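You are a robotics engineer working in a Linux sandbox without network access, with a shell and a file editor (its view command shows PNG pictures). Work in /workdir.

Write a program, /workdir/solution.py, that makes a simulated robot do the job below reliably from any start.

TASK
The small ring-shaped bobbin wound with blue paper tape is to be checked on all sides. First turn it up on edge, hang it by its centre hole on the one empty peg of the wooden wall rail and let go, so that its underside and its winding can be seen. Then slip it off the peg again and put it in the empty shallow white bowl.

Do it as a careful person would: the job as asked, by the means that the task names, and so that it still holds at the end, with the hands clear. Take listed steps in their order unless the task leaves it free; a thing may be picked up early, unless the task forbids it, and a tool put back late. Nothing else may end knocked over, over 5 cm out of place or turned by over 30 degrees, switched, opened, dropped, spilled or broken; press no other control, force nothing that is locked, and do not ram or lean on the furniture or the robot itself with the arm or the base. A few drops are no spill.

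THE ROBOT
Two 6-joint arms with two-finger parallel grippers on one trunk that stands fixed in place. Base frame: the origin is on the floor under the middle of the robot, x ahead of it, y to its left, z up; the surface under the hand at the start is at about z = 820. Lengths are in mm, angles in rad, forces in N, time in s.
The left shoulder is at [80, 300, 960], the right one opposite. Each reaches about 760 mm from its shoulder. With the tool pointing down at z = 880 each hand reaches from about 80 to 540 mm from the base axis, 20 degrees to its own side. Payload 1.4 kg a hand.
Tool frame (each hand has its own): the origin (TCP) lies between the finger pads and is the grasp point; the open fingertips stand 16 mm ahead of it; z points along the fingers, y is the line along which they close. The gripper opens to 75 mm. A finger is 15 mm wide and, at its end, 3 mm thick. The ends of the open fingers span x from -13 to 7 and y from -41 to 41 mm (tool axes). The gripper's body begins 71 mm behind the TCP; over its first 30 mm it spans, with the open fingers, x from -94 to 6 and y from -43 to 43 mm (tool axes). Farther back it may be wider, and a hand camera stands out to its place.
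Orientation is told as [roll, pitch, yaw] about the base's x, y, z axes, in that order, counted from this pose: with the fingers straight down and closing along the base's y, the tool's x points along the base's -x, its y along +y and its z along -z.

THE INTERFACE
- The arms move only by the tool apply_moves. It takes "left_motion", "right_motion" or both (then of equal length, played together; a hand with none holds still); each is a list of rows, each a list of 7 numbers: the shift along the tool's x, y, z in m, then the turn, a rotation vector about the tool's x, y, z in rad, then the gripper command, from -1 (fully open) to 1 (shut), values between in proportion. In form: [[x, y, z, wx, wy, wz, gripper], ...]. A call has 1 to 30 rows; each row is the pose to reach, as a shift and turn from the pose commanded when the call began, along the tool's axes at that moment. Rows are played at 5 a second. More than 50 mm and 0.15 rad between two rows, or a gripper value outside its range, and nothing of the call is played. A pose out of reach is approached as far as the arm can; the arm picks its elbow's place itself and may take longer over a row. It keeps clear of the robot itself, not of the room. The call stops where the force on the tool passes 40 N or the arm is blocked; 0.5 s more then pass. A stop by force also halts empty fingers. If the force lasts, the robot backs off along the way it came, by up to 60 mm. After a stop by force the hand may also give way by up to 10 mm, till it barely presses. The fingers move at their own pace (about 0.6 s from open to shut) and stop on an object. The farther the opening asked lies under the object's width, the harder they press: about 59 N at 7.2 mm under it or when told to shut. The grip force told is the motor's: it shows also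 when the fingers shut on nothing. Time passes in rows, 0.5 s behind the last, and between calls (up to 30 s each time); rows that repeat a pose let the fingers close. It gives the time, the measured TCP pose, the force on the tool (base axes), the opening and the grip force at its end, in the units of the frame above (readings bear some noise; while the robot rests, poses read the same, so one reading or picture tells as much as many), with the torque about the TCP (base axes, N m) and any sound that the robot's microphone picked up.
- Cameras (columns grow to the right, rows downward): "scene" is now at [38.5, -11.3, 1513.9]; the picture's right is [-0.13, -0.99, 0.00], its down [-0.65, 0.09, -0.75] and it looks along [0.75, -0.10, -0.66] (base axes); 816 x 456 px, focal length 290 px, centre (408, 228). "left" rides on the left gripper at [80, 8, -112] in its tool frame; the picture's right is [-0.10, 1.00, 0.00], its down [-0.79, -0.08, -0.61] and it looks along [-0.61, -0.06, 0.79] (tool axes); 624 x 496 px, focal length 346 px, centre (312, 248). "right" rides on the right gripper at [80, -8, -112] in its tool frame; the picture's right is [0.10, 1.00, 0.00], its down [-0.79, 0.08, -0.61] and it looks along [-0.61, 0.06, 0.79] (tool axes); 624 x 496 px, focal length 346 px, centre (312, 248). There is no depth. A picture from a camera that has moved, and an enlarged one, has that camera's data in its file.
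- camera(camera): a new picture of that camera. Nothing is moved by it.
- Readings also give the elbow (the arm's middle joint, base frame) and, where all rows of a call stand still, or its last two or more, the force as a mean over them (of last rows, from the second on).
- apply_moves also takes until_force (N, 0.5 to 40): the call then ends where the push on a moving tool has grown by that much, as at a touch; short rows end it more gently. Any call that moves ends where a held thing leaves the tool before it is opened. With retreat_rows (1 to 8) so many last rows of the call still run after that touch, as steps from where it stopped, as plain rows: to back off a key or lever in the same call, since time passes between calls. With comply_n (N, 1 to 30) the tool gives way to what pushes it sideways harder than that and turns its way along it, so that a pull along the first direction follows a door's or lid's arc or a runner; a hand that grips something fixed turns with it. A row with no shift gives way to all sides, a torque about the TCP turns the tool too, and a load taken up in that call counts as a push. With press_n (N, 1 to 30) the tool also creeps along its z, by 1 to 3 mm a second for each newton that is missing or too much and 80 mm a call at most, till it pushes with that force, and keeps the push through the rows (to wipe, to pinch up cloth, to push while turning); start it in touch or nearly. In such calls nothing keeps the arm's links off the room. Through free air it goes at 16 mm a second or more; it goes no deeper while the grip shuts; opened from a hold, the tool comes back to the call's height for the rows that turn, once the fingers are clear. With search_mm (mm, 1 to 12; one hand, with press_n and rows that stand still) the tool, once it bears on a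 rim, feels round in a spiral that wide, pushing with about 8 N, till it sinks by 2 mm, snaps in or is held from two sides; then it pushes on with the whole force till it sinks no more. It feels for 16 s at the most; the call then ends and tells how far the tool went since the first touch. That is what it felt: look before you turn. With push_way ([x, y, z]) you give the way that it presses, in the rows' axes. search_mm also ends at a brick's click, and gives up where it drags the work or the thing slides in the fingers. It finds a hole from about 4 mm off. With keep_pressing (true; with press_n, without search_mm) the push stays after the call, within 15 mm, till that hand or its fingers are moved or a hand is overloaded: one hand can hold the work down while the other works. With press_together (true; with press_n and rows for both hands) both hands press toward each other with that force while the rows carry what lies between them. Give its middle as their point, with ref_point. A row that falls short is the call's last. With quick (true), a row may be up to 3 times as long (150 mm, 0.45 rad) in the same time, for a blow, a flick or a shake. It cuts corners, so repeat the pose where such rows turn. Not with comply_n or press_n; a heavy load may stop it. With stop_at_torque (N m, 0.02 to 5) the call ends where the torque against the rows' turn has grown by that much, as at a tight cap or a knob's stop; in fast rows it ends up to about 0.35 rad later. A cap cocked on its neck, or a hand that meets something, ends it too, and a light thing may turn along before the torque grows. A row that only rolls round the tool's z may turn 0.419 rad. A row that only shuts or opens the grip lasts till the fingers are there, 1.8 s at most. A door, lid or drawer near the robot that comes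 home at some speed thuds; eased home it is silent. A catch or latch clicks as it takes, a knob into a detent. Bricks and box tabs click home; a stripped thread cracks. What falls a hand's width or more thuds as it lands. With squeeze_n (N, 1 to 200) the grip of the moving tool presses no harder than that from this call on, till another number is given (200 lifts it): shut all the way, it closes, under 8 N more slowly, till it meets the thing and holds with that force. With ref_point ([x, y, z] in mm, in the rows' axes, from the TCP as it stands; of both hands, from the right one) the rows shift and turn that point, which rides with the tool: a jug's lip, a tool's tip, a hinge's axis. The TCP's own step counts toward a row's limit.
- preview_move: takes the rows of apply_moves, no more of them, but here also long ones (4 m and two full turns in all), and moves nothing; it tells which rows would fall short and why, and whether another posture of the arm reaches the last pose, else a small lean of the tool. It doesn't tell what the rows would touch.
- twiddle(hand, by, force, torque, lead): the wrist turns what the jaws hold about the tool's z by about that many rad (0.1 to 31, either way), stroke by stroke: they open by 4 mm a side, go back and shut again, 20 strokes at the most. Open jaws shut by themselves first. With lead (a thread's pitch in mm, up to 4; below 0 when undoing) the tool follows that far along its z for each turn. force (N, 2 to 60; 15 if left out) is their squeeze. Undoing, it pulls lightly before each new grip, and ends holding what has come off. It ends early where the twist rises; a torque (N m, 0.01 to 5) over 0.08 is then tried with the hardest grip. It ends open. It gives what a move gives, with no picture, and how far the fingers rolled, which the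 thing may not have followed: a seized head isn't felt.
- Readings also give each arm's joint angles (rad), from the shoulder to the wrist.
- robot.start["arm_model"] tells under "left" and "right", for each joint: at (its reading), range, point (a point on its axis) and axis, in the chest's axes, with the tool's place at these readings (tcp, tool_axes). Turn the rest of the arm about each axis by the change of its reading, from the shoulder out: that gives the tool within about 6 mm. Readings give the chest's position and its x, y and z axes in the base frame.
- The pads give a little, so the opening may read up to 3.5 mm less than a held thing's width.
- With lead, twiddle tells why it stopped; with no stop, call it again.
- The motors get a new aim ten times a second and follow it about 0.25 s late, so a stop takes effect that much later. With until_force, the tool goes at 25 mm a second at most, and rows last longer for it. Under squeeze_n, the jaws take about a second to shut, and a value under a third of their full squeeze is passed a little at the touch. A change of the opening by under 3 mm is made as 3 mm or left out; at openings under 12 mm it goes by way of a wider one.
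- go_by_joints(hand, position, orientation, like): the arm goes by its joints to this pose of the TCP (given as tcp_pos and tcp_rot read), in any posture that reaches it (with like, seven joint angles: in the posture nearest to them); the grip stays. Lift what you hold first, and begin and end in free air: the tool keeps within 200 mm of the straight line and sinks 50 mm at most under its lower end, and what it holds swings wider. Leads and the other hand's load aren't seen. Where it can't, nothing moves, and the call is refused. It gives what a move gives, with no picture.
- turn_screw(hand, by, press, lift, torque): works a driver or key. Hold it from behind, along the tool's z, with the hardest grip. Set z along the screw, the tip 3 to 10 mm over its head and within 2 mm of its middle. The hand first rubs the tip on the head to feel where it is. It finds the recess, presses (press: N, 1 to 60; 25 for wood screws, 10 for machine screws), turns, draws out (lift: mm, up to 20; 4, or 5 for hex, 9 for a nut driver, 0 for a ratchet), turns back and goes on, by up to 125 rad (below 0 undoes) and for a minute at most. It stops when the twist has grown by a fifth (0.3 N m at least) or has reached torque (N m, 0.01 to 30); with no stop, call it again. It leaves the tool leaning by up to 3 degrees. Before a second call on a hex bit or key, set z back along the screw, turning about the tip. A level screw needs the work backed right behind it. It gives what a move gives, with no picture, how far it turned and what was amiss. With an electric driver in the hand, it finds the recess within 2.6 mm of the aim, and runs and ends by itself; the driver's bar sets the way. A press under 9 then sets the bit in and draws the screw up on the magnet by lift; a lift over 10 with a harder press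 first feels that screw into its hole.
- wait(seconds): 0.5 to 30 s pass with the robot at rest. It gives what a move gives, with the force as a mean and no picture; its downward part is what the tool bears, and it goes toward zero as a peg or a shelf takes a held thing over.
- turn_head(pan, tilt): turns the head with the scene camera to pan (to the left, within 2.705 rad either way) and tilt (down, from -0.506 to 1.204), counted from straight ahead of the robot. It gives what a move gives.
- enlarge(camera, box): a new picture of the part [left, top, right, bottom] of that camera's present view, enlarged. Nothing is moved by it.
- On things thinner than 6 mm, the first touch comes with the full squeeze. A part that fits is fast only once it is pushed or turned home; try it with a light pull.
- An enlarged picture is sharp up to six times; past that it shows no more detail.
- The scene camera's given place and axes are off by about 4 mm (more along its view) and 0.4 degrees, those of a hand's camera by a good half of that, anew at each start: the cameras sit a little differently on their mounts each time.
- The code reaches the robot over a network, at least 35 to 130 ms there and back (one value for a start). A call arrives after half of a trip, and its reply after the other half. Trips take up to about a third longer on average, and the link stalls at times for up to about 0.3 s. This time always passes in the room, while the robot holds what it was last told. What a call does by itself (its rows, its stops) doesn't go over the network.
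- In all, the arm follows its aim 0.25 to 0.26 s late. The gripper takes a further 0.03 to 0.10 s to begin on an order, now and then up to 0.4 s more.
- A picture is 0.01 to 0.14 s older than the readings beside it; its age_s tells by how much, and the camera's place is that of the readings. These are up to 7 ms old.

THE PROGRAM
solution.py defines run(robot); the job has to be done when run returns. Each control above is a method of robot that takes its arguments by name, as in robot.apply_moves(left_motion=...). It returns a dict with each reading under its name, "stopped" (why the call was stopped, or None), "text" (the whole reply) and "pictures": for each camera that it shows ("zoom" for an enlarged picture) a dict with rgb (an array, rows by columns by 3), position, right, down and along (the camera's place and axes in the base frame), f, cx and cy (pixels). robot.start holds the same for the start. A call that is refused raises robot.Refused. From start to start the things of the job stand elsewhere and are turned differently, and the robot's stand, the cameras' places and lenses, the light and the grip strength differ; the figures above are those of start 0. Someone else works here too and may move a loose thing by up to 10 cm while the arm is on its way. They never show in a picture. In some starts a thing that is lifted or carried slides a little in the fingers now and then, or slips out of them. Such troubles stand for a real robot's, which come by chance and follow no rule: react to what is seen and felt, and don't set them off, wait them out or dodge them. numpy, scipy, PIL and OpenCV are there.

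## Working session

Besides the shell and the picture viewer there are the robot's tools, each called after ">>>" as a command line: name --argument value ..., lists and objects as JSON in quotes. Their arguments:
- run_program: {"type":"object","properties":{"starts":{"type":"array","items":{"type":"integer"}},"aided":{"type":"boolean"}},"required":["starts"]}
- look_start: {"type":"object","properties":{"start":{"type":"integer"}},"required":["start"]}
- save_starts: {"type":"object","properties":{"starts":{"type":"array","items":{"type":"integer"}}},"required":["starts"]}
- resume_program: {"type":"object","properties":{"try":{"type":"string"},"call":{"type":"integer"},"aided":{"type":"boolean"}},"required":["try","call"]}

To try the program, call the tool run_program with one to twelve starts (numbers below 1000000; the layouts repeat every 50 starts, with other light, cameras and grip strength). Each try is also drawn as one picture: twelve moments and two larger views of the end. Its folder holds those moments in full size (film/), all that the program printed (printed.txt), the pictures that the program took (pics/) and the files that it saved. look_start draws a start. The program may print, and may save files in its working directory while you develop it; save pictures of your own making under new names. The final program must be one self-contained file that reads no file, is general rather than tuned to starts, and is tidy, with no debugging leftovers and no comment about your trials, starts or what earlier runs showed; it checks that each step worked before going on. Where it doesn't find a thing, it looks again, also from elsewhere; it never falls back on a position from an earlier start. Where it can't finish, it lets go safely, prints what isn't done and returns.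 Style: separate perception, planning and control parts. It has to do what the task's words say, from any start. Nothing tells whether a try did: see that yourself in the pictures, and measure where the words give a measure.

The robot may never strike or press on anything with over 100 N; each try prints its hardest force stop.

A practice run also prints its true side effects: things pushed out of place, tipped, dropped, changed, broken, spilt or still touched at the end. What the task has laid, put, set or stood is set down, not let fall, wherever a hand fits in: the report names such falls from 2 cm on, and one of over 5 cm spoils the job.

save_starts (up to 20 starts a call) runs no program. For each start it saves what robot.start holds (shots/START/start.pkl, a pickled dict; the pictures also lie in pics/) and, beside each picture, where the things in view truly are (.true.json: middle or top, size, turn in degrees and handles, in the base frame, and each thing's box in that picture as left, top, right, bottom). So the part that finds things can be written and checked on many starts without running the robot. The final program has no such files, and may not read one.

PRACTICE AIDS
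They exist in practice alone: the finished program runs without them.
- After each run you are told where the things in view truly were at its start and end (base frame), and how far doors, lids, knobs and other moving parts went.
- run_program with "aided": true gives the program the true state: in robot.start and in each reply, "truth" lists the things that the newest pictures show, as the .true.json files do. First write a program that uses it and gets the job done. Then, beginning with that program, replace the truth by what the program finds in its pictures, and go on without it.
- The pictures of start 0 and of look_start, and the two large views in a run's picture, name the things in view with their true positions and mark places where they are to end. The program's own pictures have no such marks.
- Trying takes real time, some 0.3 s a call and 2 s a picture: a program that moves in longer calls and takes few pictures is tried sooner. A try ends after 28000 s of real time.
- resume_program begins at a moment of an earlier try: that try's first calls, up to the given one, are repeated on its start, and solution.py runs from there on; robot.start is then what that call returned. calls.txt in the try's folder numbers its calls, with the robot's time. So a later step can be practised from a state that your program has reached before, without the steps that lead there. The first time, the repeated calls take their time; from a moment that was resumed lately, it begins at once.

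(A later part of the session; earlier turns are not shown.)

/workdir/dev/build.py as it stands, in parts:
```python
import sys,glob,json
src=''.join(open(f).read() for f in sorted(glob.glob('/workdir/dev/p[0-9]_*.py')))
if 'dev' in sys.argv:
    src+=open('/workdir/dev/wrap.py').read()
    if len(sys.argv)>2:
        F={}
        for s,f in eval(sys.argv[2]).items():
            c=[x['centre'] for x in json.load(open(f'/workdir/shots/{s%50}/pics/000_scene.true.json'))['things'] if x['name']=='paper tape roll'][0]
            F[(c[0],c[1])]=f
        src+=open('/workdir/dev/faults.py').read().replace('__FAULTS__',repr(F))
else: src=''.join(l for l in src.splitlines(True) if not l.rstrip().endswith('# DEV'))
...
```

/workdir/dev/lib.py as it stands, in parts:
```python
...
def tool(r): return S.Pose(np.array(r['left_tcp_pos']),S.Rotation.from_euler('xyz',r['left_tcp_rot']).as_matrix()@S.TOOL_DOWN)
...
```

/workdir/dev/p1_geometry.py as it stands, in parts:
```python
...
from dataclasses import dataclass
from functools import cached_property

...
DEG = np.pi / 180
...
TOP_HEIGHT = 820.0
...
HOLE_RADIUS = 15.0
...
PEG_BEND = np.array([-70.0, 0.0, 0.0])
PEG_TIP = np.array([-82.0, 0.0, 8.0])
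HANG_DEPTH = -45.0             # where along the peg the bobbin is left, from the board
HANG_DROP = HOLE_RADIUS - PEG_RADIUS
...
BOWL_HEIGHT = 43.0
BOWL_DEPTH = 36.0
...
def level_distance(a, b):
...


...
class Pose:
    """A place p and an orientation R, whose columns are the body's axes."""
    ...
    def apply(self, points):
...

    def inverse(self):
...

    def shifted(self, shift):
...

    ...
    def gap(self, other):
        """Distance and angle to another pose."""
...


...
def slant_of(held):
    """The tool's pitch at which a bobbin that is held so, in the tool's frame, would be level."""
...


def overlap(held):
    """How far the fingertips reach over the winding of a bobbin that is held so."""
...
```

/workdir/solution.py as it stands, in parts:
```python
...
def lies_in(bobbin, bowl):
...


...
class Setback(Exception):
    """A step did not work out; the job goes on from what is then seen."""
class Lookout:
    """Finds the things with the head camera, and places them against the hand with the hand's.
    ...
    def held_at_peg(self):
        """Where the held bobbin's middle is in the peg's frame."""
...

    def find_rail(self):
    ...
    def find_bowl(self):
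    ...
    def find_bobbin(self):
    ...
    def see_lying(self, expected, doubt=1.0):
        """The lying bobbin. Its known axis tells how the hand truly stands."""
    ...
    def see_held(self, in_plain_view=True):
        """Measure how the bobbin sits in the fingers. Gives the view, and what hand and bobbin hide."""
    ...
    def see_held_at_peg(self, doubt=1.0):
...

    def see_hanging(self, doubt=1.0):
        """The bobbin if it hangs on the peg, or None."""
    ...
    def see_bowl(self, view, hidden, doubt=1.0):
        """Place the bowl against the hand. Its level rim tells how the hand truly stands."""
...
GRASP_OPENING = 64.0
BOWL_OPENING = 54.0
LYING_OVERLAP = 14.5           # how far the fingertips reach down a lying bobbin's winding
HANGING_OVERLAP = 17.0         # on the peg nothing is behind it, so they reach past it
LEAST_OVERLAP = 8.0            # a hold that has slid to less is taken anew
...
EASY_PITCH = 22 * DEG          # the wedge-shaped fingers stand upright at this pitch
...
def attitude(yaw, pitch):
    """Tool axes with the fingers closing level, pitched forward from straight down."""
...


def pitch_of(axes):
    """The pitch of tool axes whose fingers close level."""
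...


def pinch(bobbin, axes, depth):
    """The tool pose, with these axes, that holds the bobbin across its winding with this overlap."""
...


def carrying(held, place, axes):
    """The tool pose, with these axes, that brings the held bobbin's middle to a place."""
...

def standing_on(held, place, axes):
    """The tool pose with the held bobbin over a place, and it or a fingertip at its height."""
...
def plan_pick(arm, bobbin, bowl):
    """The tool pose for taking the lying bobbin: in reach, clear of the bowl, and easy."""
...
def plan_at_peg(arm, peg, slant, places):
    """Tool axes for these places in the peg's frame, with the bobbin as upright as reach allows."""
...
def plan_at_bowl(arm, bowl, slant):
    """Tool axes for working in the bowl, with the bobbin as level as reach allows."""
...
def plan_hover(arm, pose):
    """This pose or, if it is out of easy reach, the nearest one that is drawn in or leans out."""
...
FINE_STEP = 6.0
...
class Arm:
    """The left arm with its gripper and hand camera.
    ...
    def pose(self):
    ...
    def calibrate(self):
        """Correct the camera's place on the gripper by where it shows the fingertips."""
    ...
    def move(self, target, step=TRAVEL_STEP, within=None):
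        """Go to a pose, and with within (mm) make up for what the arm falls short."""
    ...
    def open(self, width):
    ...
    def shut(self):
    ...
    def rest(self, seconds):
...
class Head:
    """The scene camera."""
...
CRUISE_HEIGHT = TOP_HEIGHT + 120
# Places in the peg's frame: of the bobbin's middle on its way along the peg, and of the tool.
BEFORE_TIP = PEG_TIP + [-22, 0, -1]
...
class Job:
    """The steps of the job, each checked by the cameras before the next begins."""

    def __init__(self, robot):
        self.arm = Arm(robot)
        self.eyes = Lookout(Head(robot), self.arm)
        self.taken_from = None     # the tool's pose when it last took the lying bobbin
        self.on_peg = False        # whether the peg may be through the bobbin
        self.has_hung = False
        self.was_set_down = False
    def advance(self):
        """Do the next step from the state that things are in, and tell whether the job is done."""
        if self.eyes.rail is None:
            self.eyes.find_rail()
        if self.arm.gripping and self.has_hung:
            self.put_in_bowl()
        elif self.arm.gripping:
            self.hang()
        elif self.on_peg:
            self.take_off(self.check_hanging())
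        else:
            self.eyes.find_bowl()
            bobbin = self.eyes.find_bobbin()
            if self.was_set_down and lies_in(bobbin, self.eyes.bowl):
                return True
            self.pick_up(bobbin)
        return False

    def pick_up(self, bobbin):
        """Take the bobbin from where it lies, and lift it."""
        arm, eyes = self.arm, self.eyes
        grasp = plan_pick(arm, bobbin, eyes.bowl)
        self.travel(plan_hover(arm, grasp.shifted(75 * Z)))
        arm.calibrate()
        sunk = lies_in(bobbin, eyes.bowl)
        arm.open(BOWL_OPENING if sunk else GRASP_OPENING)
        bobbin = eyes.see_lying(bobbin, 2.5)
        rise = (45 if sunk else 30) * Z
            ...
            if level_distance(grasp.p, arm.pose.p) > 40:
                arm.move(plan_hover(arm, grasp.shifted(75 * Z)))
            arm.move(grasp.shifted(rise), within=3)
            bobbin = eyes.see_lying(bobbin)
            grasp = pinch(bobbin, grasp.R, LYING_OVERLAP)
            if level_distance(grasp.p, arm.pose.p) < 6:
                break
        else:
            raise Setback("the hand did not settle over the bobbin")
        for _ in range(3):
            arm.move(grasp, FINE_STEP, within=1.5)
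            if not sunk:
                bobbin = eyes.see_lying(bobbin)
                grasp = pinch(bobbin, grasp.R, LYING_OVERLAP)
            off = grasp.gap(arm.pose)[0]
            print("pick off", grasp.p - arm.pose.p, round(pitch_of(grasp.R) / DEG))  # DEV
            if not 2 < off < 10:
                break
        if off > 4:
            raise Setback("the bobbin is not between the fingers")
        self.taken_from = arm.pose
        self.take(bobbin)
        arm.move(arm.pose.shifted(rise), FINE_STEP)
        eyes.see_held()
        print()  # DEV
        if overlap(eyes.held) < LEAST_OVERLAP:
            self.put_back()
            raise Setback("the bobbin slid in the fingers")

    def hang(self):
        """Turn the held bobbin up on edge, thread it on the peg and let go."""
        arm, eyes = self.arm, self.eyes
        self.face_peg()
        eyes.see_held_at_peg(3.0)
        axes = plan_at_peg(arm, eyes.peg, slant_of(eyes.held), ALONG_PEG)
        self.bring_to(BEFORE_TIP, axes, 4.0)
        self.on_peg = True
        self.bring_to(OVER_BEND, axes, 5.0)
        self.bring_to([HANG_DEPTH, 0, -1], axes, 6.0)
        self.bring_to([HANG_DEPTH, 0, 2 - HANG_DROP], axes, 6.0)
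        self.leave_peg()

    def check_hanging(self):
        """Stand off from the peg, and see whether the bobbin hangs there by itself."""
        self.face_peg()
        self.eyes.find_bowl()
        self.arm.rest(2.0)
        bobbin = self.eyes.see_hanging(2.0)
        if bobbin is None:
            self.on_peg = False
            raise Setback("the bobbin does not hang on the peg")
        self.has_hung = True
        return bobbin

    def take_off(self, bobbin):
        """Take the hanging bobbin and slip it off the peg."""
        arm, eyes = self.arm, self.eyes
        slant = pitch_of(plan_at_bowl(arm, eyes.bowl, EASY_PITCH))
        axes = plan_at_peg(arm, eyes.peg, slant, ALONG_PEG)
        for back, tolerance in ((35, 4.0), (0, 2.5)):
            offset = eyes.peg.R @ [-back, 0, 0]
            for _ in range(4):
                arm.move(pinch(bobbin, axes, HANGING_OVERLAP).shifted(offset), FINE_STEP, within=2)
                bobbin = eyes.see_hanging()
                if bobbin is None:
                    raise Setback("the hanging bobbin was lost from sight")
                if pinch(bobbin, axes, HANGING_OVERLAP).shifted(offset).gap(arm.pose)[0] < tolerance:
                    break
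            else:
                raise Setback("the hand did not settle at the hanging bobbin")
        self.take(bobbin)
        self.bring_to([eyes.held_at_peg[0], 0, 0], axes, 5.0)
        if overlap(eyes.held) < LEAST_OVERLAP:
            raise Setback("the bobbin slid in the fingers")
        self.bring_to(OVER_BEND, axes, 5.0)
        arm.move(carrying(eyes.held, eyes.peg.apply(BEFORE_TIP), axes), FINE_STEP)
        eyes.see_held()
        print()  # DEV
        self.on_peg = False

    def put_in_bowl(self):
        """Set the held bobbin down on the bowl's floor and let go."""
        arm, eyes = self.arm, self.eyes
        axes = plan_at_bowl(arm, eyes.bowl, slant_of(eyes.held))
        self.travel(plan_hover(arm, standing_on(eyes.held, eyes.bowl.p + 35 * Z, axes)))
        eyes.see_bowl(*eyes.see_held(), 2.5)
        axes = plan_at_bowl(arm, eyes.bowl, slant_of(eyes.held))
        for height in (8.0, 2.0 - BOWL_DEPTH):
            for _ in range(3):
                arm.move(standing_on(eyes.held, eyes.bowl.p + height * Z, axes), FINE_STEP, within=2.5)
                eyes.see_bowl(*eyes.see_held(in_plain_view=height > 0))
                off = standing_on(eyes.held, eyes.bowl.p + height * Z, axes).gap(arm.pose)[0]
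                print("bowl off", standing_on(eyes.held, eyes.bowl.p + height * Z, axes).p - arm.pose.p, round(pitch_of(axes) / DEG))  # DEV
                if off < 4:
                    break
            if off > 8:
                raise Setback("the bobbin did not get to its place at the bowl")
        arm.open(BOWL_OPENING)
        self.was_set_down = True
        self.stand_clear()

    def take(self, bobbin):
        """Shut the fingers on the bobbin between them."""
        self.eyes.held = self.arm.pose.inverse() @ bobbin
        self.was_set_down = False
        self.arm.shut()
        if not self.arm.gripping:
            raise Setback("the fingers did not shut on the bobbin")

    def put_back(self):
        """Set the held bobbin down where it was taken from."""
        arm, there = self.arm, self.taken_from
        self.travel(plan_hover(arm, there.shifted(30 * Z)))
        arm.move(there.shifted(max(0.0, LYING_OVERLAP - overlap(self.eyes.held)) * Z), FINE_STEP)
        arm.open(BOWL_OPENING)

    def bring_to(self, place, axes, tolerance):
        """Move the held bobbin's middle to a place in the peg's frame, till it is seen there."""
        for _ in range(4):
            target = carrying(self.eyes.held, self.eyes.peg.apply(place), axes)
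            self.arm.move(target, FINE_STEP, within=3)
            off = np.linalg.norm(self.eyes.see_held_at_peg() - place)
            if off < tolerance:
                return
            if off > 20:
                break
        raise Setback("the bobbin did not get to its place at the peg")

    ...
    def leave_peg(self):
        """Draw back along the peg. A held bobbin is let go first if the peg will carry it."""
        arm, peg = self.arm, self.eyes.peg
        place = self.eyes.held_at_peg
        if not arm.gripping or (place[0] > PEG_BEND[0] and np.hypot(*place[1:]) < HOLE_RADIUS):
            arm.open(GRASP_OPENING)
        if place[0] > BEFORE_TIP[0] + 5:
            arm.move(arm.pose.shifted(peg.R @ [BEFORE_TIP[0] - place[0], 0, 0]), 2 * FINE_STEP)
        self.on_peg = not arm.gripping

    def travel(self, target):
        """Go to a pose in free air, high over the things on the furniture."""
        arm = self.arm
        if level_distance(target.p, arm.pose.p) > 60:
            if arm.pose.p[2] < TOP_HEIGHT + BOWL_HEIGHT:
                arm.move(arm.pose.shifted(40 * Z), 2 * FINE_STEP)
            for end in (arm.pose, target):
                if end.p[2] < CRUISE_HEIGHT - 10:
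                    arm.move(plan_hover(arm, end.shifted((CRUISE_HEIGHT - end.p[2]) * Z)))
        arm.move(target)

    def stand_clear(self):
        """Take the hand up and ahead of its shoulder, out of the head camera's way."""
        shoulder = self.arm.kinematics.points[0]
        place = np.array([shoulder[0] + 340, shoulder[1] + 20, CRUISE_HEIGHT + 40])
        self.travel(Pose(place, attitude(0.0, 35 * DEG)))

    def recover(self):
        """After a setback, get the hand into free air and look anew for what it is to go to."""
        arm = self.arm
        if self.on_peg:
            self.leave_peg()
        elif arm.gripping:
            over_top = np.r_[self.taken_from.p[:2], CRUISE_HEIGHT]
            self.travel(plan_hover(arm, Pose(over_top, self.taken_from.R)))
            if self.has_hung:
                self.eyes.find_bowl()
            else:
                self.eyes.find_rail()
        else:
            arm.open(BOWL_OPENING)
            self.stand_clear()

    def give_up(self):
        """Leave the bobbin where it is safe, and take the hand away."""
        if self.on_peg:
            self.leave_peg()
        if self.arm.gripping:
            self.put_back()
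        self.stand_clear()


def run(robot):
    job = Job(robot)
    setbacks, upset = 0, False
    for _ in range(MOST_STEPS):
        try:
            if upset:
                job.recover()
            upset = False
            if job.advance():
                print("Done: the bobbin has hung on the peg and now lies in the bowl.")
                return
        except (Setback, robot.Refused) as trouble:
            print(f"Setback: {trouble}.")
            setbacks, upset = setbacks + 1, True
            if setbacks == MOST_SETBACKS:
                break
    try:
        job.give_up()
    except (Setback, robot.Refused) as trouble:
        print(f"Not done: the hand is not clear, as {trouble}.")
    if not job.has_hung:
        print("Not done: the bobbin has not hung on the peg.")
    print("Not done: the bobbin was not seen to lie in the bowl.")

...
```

```bash
cd /workdir/dev; cat > p8_job.py <<'E'
# ======================================================================================
# The job
# ======================================================================================

MOST_STEPS = 40
MOST_SETBACKS = 8
CRUISE_HEIGHT = TOP_HEIGHT + 120
# Places in the peg's frame: of the bobbin's middle on its way along the peg, and of the tool.
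BEFORE_TIP = PEG_TIP + [-22, 0, -1]
OVER_BEND = PEG_BEND + [-2, 0, 4]
ALONG_PEG = np.array([BEFORE_TIP - 20 * X, [HANG_DEPTH - 8, 0, -HANG_DROP]])
STAND_OFFS = [PEG_TIP + [-65, aside, -35] for aside in (0, -25, 25)]


class Job:
    """The steps of the job, each checked by the cameras before the next begins."""

    def __init__(self, robot):
        self.arm = Arm(robot)
        self.eyes = Lookout(Head(robot), self.arm)
        self.stand_offs = cycle(STAND_OFFS)
        self.taken_from = None     # the tool's pose when it last took the lying bobbin
        self.on_peg = False        # whether the peg may be through the bobbin
        self.has_hung = False
        self.was_set_down = False

    def advance(self):
        """Do the next step from the state that things are in, and tell whether the job is done."""
        if self.eyes.rail is None:
            self.eyes.find_rail()
        if self.arm.gripping and self.has_hung:
            self.put_in_bowl()
        elif self.arm.gripping:
            self.hang()
        elif self.on_peg:
            self.take_off(self.check_hanging())
        else:
            self.eyes.find_bowl()
            bobbin = self.eyes.find_bobbin()
            if self.was_set_down and lies_in(bobbin, self.eyes.bowl):
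                return True
            self.pick_up(bobbin)
        return False

    def pick_up(self, bobbin):
        """Take the bobbin from where it lies, and lift it."""
        arm, eyes = self.arm, self.eyes
        sunk = lies_in(bobbin, eyes.bowl)
        rise = (45 if sunk else 30) * Z
        self.travel(plan_hover(arm, plan_pick(arm, bobbin, eyes.bowl).shifted(75 * Z)))
        arm.calibrate()
        arm.open(BOWL_OPENING if sunk else GRASP_OPENING)
        bobbin, axes = self.settle_over(eyes.see_lying(bobbin, 2.5), rise)
        for _ in range(3):
            arm.move(pinch(bobbin, axes, LYING_OVERLAP), FINE_STEP, within=1.5)
            if not sunk:           # the bowl's rim would hide it now
                bobbin = eyes.see_lying(bobbin)
            grasp = pinch(bobbin, axes, LYING_OVERLAP)
            print("pick off", grasp.p - arm.pose.p, round(pitch_of(grasp.R) / DEG))  # DEV
            if not 2 < grasp.gap(arm.pose)[0] < 10:
                break
        if level_distance(grasp.p, arm.pose.p) > 4 or abs(grasp.p[2] - arm.pose.p[2]) > 5:
            raise Setback("the bobbin is not between the fingers")
        self.taken_from = arm.pose
        self.take(bobbin)
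        arm.move(arm.pose.shifted(rise), FINE_STEP)
        eyes.see_held()
        print()  # DEV
        if overlap(eyes.held) < LEAST_OVERLAP:
            self.put_back()
            raise Setback("the bobbin slid in the fingers")

    def settle_over(self, bobbin, rise):
        """Bring the open fingers over the lying bobbin. Gives its pose and the tool's axes."""
        arm, eyes = self.arm, self.eyes
        for _ in range(4):
            grasp = plan_pick(arm, bobbin, eyes.bowl)
            if level_distance(grasp.p, arm.pose.p) > 40:
                arm.move(plan_hover(arm, grasp.shifted(75 * Z)))
            arm.move(grasp.shifted(rise), within=3)
            arm.calibrate()
            bobbin = eyes.see_lying(bobbin)
            if level_distance(pinch(bobbin, grasp.R, LYING_OVERLAP).p, arm.pose.p) < 6:
                return bobbin, grasp.R
        raise Setback("the hand did not settle over the bobbin")

    def hang(self):
        """Turn the held bobbin up on edge, thread it on the peg and let go."""
        arm, eyes = self.arm, self.eyes
        self.face_peg(next(self.stand_offs))
        eyes.see_held_at_peg(3.0)
        axes = plan_at_peg(arm, eyes.peg, slant_of(eyes.held), ALONG_PEG)
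        self.bring_to(BEFORE_TIP, axes, 4.0)
        self.on_peg = True
        self.bring_to(OVER_BEND, axes, 5.0)
        self.bring_to([HANG_DEPTH, 0, -1], axes, 6.0)
        self.bring_to([HANG_DEPTH, 0, 2 - HANG_DROP], axes, 6.0)
        self.leave_peg()

    def check_hanging(self):
        """Stand off from the peg, and see whether the bobbin hangs there by itself."""
        for place in STAND_OFFS:
            self.face_peg(place)
            self.arm.rest(3.0)
            bobbin = self.eyes.see_hanging(2.0)
            if bobbin is not None:
                self.has_hung = True
                return bobbin
        self.on_peg = False
        raise Setback("the bobbin does not hang on the peg")

    def take_off(self, bobbin):
        """Take the hanging bobbin, with a hold that suits the bowl, and slip it off the peg."""
        arm, eyes = self.arm, self.eyes
        eyes.find_bowl()
        slant = pitch_of(plan_at_bowl(arm, eyes.bowl, EASY_PITCH))
        axes = plan_at_peg(arm, eyes.peg, slant, ALONG_PEG)
        bobbin = self.settle_before(bobbin, axes, 35, 4.0)
        bobbin = self.settle_before(bobbin, axes, 0, 2.5)
        self.take(bobbin)
        self.bring_to([eyes.held_at_peg[0], 0, 0], axes, 5.0)
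        if overlap(eyes.held) < LEAST_OVERLAP:
            raise Setback("the bobbin slid in the fingers")
        self.bring_to(OVER_BEND, axes, 5.0)
        arm.move(carrying(eyes.held, eyes.peg.apply(BEFORE_TIP), axes), FINE_STEP)
        eyes.see_held()
        print()  # DEV
        self.on_peg = False

    def settle_before(self, bobbin, axes, distance, tolerance):
        """Bring the open fingers to a distance short of the hanging bobbin. Gives its pose."""
        short = self.eyes.peg.R @ [-distance, 0, 0]
        for _ in range(4):
            self.arm.move(pinch(bobbin, axes, HANGING_OVERLAP).shifted(short), FINE_STEP, within=2)
            bobbin = self.eyes.see_hanging()
            if bobbin is None:
                raise Setback("the hanging bobbin was lost from sight")
            if pinch(bobbin, axes, HANGING_OVERLAP).shifted(short).gap(self.arm.pose)[0] < tolerance:
                return bobbin
        raise Setback("the hand did not settle at the hanging bobbin")

    def put_in_bowl(self):
        """Set the held bobbin down on the bowl's floor and let go."""
        arm, eyes = self.arm, self.eyes
        axes = plan_at_bowl(arm, eyes.bowl, slant_of(eyes.held))
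        self.travel(plan_hover(arm, standing_on(eyes.held, eyes.bowl.p + 35 * Z, axes)))
        eyes.see_bowl(*eyes.see_held(), 2.5)
        axes = plan_at_bowl(arm, eyes.bowl, slant_of(eyes.held))
        self.lower_to(8.0, axes)
        self.lower_to(2.0 - BOWL_DEPTH, axes)
        arm.open(BOWL_OPENING)
        self.was_set_down = True
        self.stand_clear()

    def lower_to(self, height, axes):
        """Move the held bobbin to a height over the middle of the bowl's rim, till it is there."""
        arm, eyes = self.arm, self.eyes
        for _ in range(3):
            arm.move(standing_on(eyes.held, eyes.bowl.p + height * Z, axes), FINE_STEP, within=2.5)
            eyes.see_bowl(*eyes.see_held(in_plain_view=height > 0))
            off = standing_on(eyes.held, eyes.bowl.p + height * Z, axes).gap(arm.pose)[0]
            print("bowl off", standing_on(eyes.held, eyes.bowl.p + height * Z, axes).p - arm.pose.p, round(pitch_of(axes) / DEG))  # DEV
            if off < 4:
                break
        if off > 8:
            raise Setback("the bobbin did not get to its place at the bowl")

    def take(self, bobbin):
        """Shut the fingers on the bobbin between them."""
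        self.eyes.held = self.arm.pose.inverse() @ bobbin
        self.was_set_down = False
        self.arm.shut()
        if not self.arm.gripping:
            raise Setback("the fingers did not shut on the bobbin")

    def put_back(self):
        """Set the held bobbin down where it was taken from."""
        arm, there = self.arm, self.taken_from
        self.travel(plan_hover(arm, there.shifted(30 * Z)))
        slid = max(0.0, LYING_OVERLAP - overlap(self.eyes.held))
        arm.move(there.shifted(slid * Z), FINE_STEP)
        arm.open(BOWL_OPENING)

    def bring_to(self, place, axes, tolerance):
        """Move the held bobbin's middle to a place in the peg's frame, till it is seen there."""
        for _ in range(4):
            target = carrying(self.eyes.held, self.eyes.peg.apply(place), axes)
            self.arm.move(target, FINE_STEP, within=3)
            off = np.linalg.norm(self.eyes.see_held_at_peg() - place)
            if off < tolerance:
                return
            if off > 20:
                break
        raise Setback("the bobbin did not get to its place at the peg")

    def face_peg(self, place):
        """Go to a place in the peg's frame, with the hand camera looking at the peg."""
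        peg = self.eyes.peg
        self.travel(Pose(peg.apply(place), plan_at_peg(self.arm, peg, 15 * DEG, [place])))

    def leave_peg(self):
        """Draw back along the peg. A held bobbin is let go first if the peg will carry it."""
        arm, peg = self.arm, self.eyes.peg
        place = self.eyes.held_at_peg
        if not arm.gripping or (place[0] > PEG_BEND[0] and np.hypot(*place[1:]) < HOLE_RADIUS):
            arm.open(GRASP_OPENING)
        if place[0] > BEFORE_TIP[0] + 5:
            arm.move(arm.pose.shifted(peg.R @ [BEFORE_TIP[0] - place[0], 0, 0]), 2 * FINE_STEP)
        self.on_peg = not arm.gripping

    def travel(self, target):
        """Go to a pose in free air, high over the things on the furniture."""
        arm = self.arm
        if level_distance(target.p, arm.pose.p) > 60:
            if arm.pose.p[2] < TOP_HEIGHT + BOWL_HEIGHT:
                arm.move(arm.pose.shifted(40 * Z), 2 * FINE_STEP)
            for end in (arm.pose, target):
                if end.p[2] < CRUISE_HEIGHT - 10:
                    arm.move(plan_hover(arm, end.shifted((CRUISE_HEIGHT - end.p[2]) * Z)))
        arm.move(target)

    def stand_clear(self):
        """Take the hand up and ahead of its shoulder, out of the head camera's way."""
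        shoulder = self.arm.kinematics.points[0]
        place = np.array([shoulder[0] + 340, shoulder[1] + 20, CRUISE_HEIGHT + 40])
        self.travel(Pose(place, attitude(0.0, 35 * DEG)))

    def recover(self):
        """After a setback, get the hand into free air and look anew for what it is to go to."""
        arm = self.arm
        if self.on_peg:
            self.leave_peg()
        elif arm.gripping:
            over_top = np.r_[self.taken_from.p[:2], CRUISE_HEIGHT]
            self.travel(plan_hover(arm, Pose(over_top, self.taken_from.R)))
            if self.has_hung:
                self.eyes.find_bowl()
            else:
                self.eyes.find_rail()
        else:
            arm.open(BOWL_OPENING)
            self.stand_clear()

    def give_up(self):
        """Leave the bobbin where it is safe, and take the hand away."""
        if self.on_peg:
            self.leave_peg()
        if self.arm.gripping:
            self.put_back()
        self.stand_clear()


def run(robot):
    job = Job(robot)
    setbacks, upset = 0, False
    for _ in range(MOST_STEPS):
        try:
            if upset:
                job.recover()
            upset = False
            if job.advance():
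                print("Done: the bobbin has hung on the peg and now lies in the bowl.")
                return
        except (Setback, robot.Refused) as trouble:
            print(f"Setback: {trouble}.")
            setbacks, upset = setbacks + 1, True
            if setbacks == MOST_SETBACKS:
                break
    try:
        job.give_up()
    except (Setback, robot.Refused) as trouble:
        print(f"Not done: the hand is not clear, as {trouble}.")
    if not job.has_hung:
        print("Not done: the bobbin has not hung on the peg.")
    print("Not done: the bobbin was not seen to lie in the bowl.")
E
sed -i 's/^from functools import cached_property/from functools import cached_property\nfrom itertools import cycle/' p1_geometry.py
python3 build.py; awk 'length>100{print FILENAME": "FNR": "length": "$0}' ../solution.py; python3 -m pyflakes ../solution.py 2>&1 | head; python3 - <<'E'
import re
s=open('/workdir/solution.py').read()
for n in set(re.findall(r'^([A-Z_]{3,}) =',s,re.M))|set(re.findall(r'def (\w+)',s)):
    if len(re.findall(r'\b'+n+r'\b',s))<2: print('unused',n)
E
```

```text
../solution.py: 422: 102:         parts.append(Outline(rim.points, rim.tangents, outward, rim.cue).only(wall_seen != face_seen))
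../solution.py: 432: 101:     rims = [round_edge(BOBBIN_RADIUS, side * BOBBIN_HALF_WIDTH, BLUE, 32).points for side in (-1, 1)]
../solution.py: 476: 104:         for start, end, outward, count in zip(corners, corners[1:], (-side * Y, -side * Y, Z, side * Y),
../solution.py: 515: 101:             merit = refine(view, bobbin_shape, Belief(ring, (8, 8, 1), 0.01), reaches=(3, 2)).support
../solution.py: 591: 101:         ends = np.array(sorted([box[:2].mean(axis=0), box[2:].mean(axis=0)], key=lambda end: end[0]))
../solution.py: 613: 101:     fit = search(view, rail_shape, Belief(guess, 12, (0.004, 0.004, 0.05)), slack=slack, finalists=3)
../solution.py: 641: 109:     above = View(dict(rgb=cv2.remap(view.rgb, pixels, None, cv2.INTER_CUBIC, borderMode=cv2.BORDER_REPLICATE)
../solution.py: 642: 102:                       .clip(0, 255), position=1000 * Z, right=-Y, down=-X, along=-Z, f=1, cx=0, cy=0))
../solution.py: 670: 106:     return np.linalg.norm(offset[:2]) < BOWL_RADIUS - BOBBIN_RADIUS and -BOWL_HEIGHT - 10 < offset[2] < 10
../solution.py: 746: 102:                 return self.arm.straighten(fit.pose, turn_between(fit.pose.R[:, 2], expected.R[:, 2]))
../solution.py: 750: 104:         """Measure how the bobbin sits in the fingers. Gives the view, and what hand and bobbin hide."""
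../solution.py: 869: 101:     """The tool pose, with these axes, that holds the bobbin across its winding with this overlap."""
../solution.py: 893: 101:     return np.vstack([finger_points(finger, 1, opening), finger_points(finger, -1, opening), camera])
../solution.py: 989: 102:         first = robot.start["pictures"].get("left") or robot.camera(camera="left")["pictures"]["left"]
../solution.py: 1021: 107:         return self.kinematics.solve(pose, np.array(self.reply["left_joint angles"])[self.kinematics.real])
../solution.py: 1068: 103:             joints = self.kinematics.solve(start.towards(target, share ** 2 * (3 - 2 * share)), joints)
../solution.py: 1110: 103:         self.robot.turn_head(pan=float(np.clip(pan, -2.6, 2.6)), tilt=float(np.clip(tilt, -0.45, 1.2)))
../solution.py: 1123: 102:         half = view.size / view.size[0] * max(view.f * radius / max(distance, 1.0), view.size[0] / 12)
../solution.py: 1264: 101:             if pinch(bobbin, axes, HANGING_OVERLAP).shifted(short).gap(self.arm.pose)[0] < tolerance:
python3.13: No module named pyflakes
unused run
unused __matmul__
```

```bash
cd /workdir/dev && python3 build.py; wc -l ../solution.py; awk 'length>100 {print FILENAME": "FNR": "length}' ../solution.py; ls; cat build.py
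```

```text
1400 ../solution.py
../solution.py: 422: 102
../solution.py: 432: 101
../solution.py: 476: 104
../solution.py: 515: 101
../solution.py: 591: 101
../solution.py: 613: 101
../solution.py: 641: 109
../solution.py: 642: 102
../solution.py: 670: 106
../solution.py: 746: 102
../solution.py: 750: 104
../solution.py: 869: 101
../solution.py: 893: 101
../solution.py: 989: 102
../solution.py: 1021: 107
../solution.py: 1068: 103
../solution.py: 1110: 103
../solution.py: 1123: 102
../solution.py: 1264: 101
ba0.py
base.py
build.py
col.py
faults.py
fric.py
kin.py
lg.py
lib.py
list.py
mont.py
old
p1_geometry.py
p2_fitting.py
p3_shapes.py
p4_finding.py
p5_looking.py
p6_planning.py
p7_control.py
p8_job.py
reach.py
sm.py
t33.py
t_bowl.py
t_c.py
t_dims.py
t_find.py
t_finger.py
t_held.py
t_lag.py
t_lag2.py
t_ly.py
t_peg.py
t_plan.py
t_scale.py
tips.py
wrap.py
import sys,glob,json
src=''.join(open(f).read() for f in sorted(glob.glob('/workdir/dev/p[0-9]_*.py')))
if 'dev' in sys.argv:
    src+=open('/workdir/dev/wrap.py').read()
    if len(sys.argv)>2:
        F={}
        for s,f in eval(sys.argv[2]).items():
            c=[x['centre'] for x in json.load(open(f'/workdir/shots/{s%50}/pics/000_scene.true.json'))['things'] if x['name']=='paper tape roll'][0]
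            F[(c[0],c[1])]=f
        src+=open('/workdir/dev/faults.py').read().replace('__FAULTS__',repr(F))
else: src=''.join(l for l in src.splitlines(True) if not l.rstrip().endswith('# DEV'))
compile(src,'solution.py','exec'); open('/workdir/solution.py','w').write(src)
```

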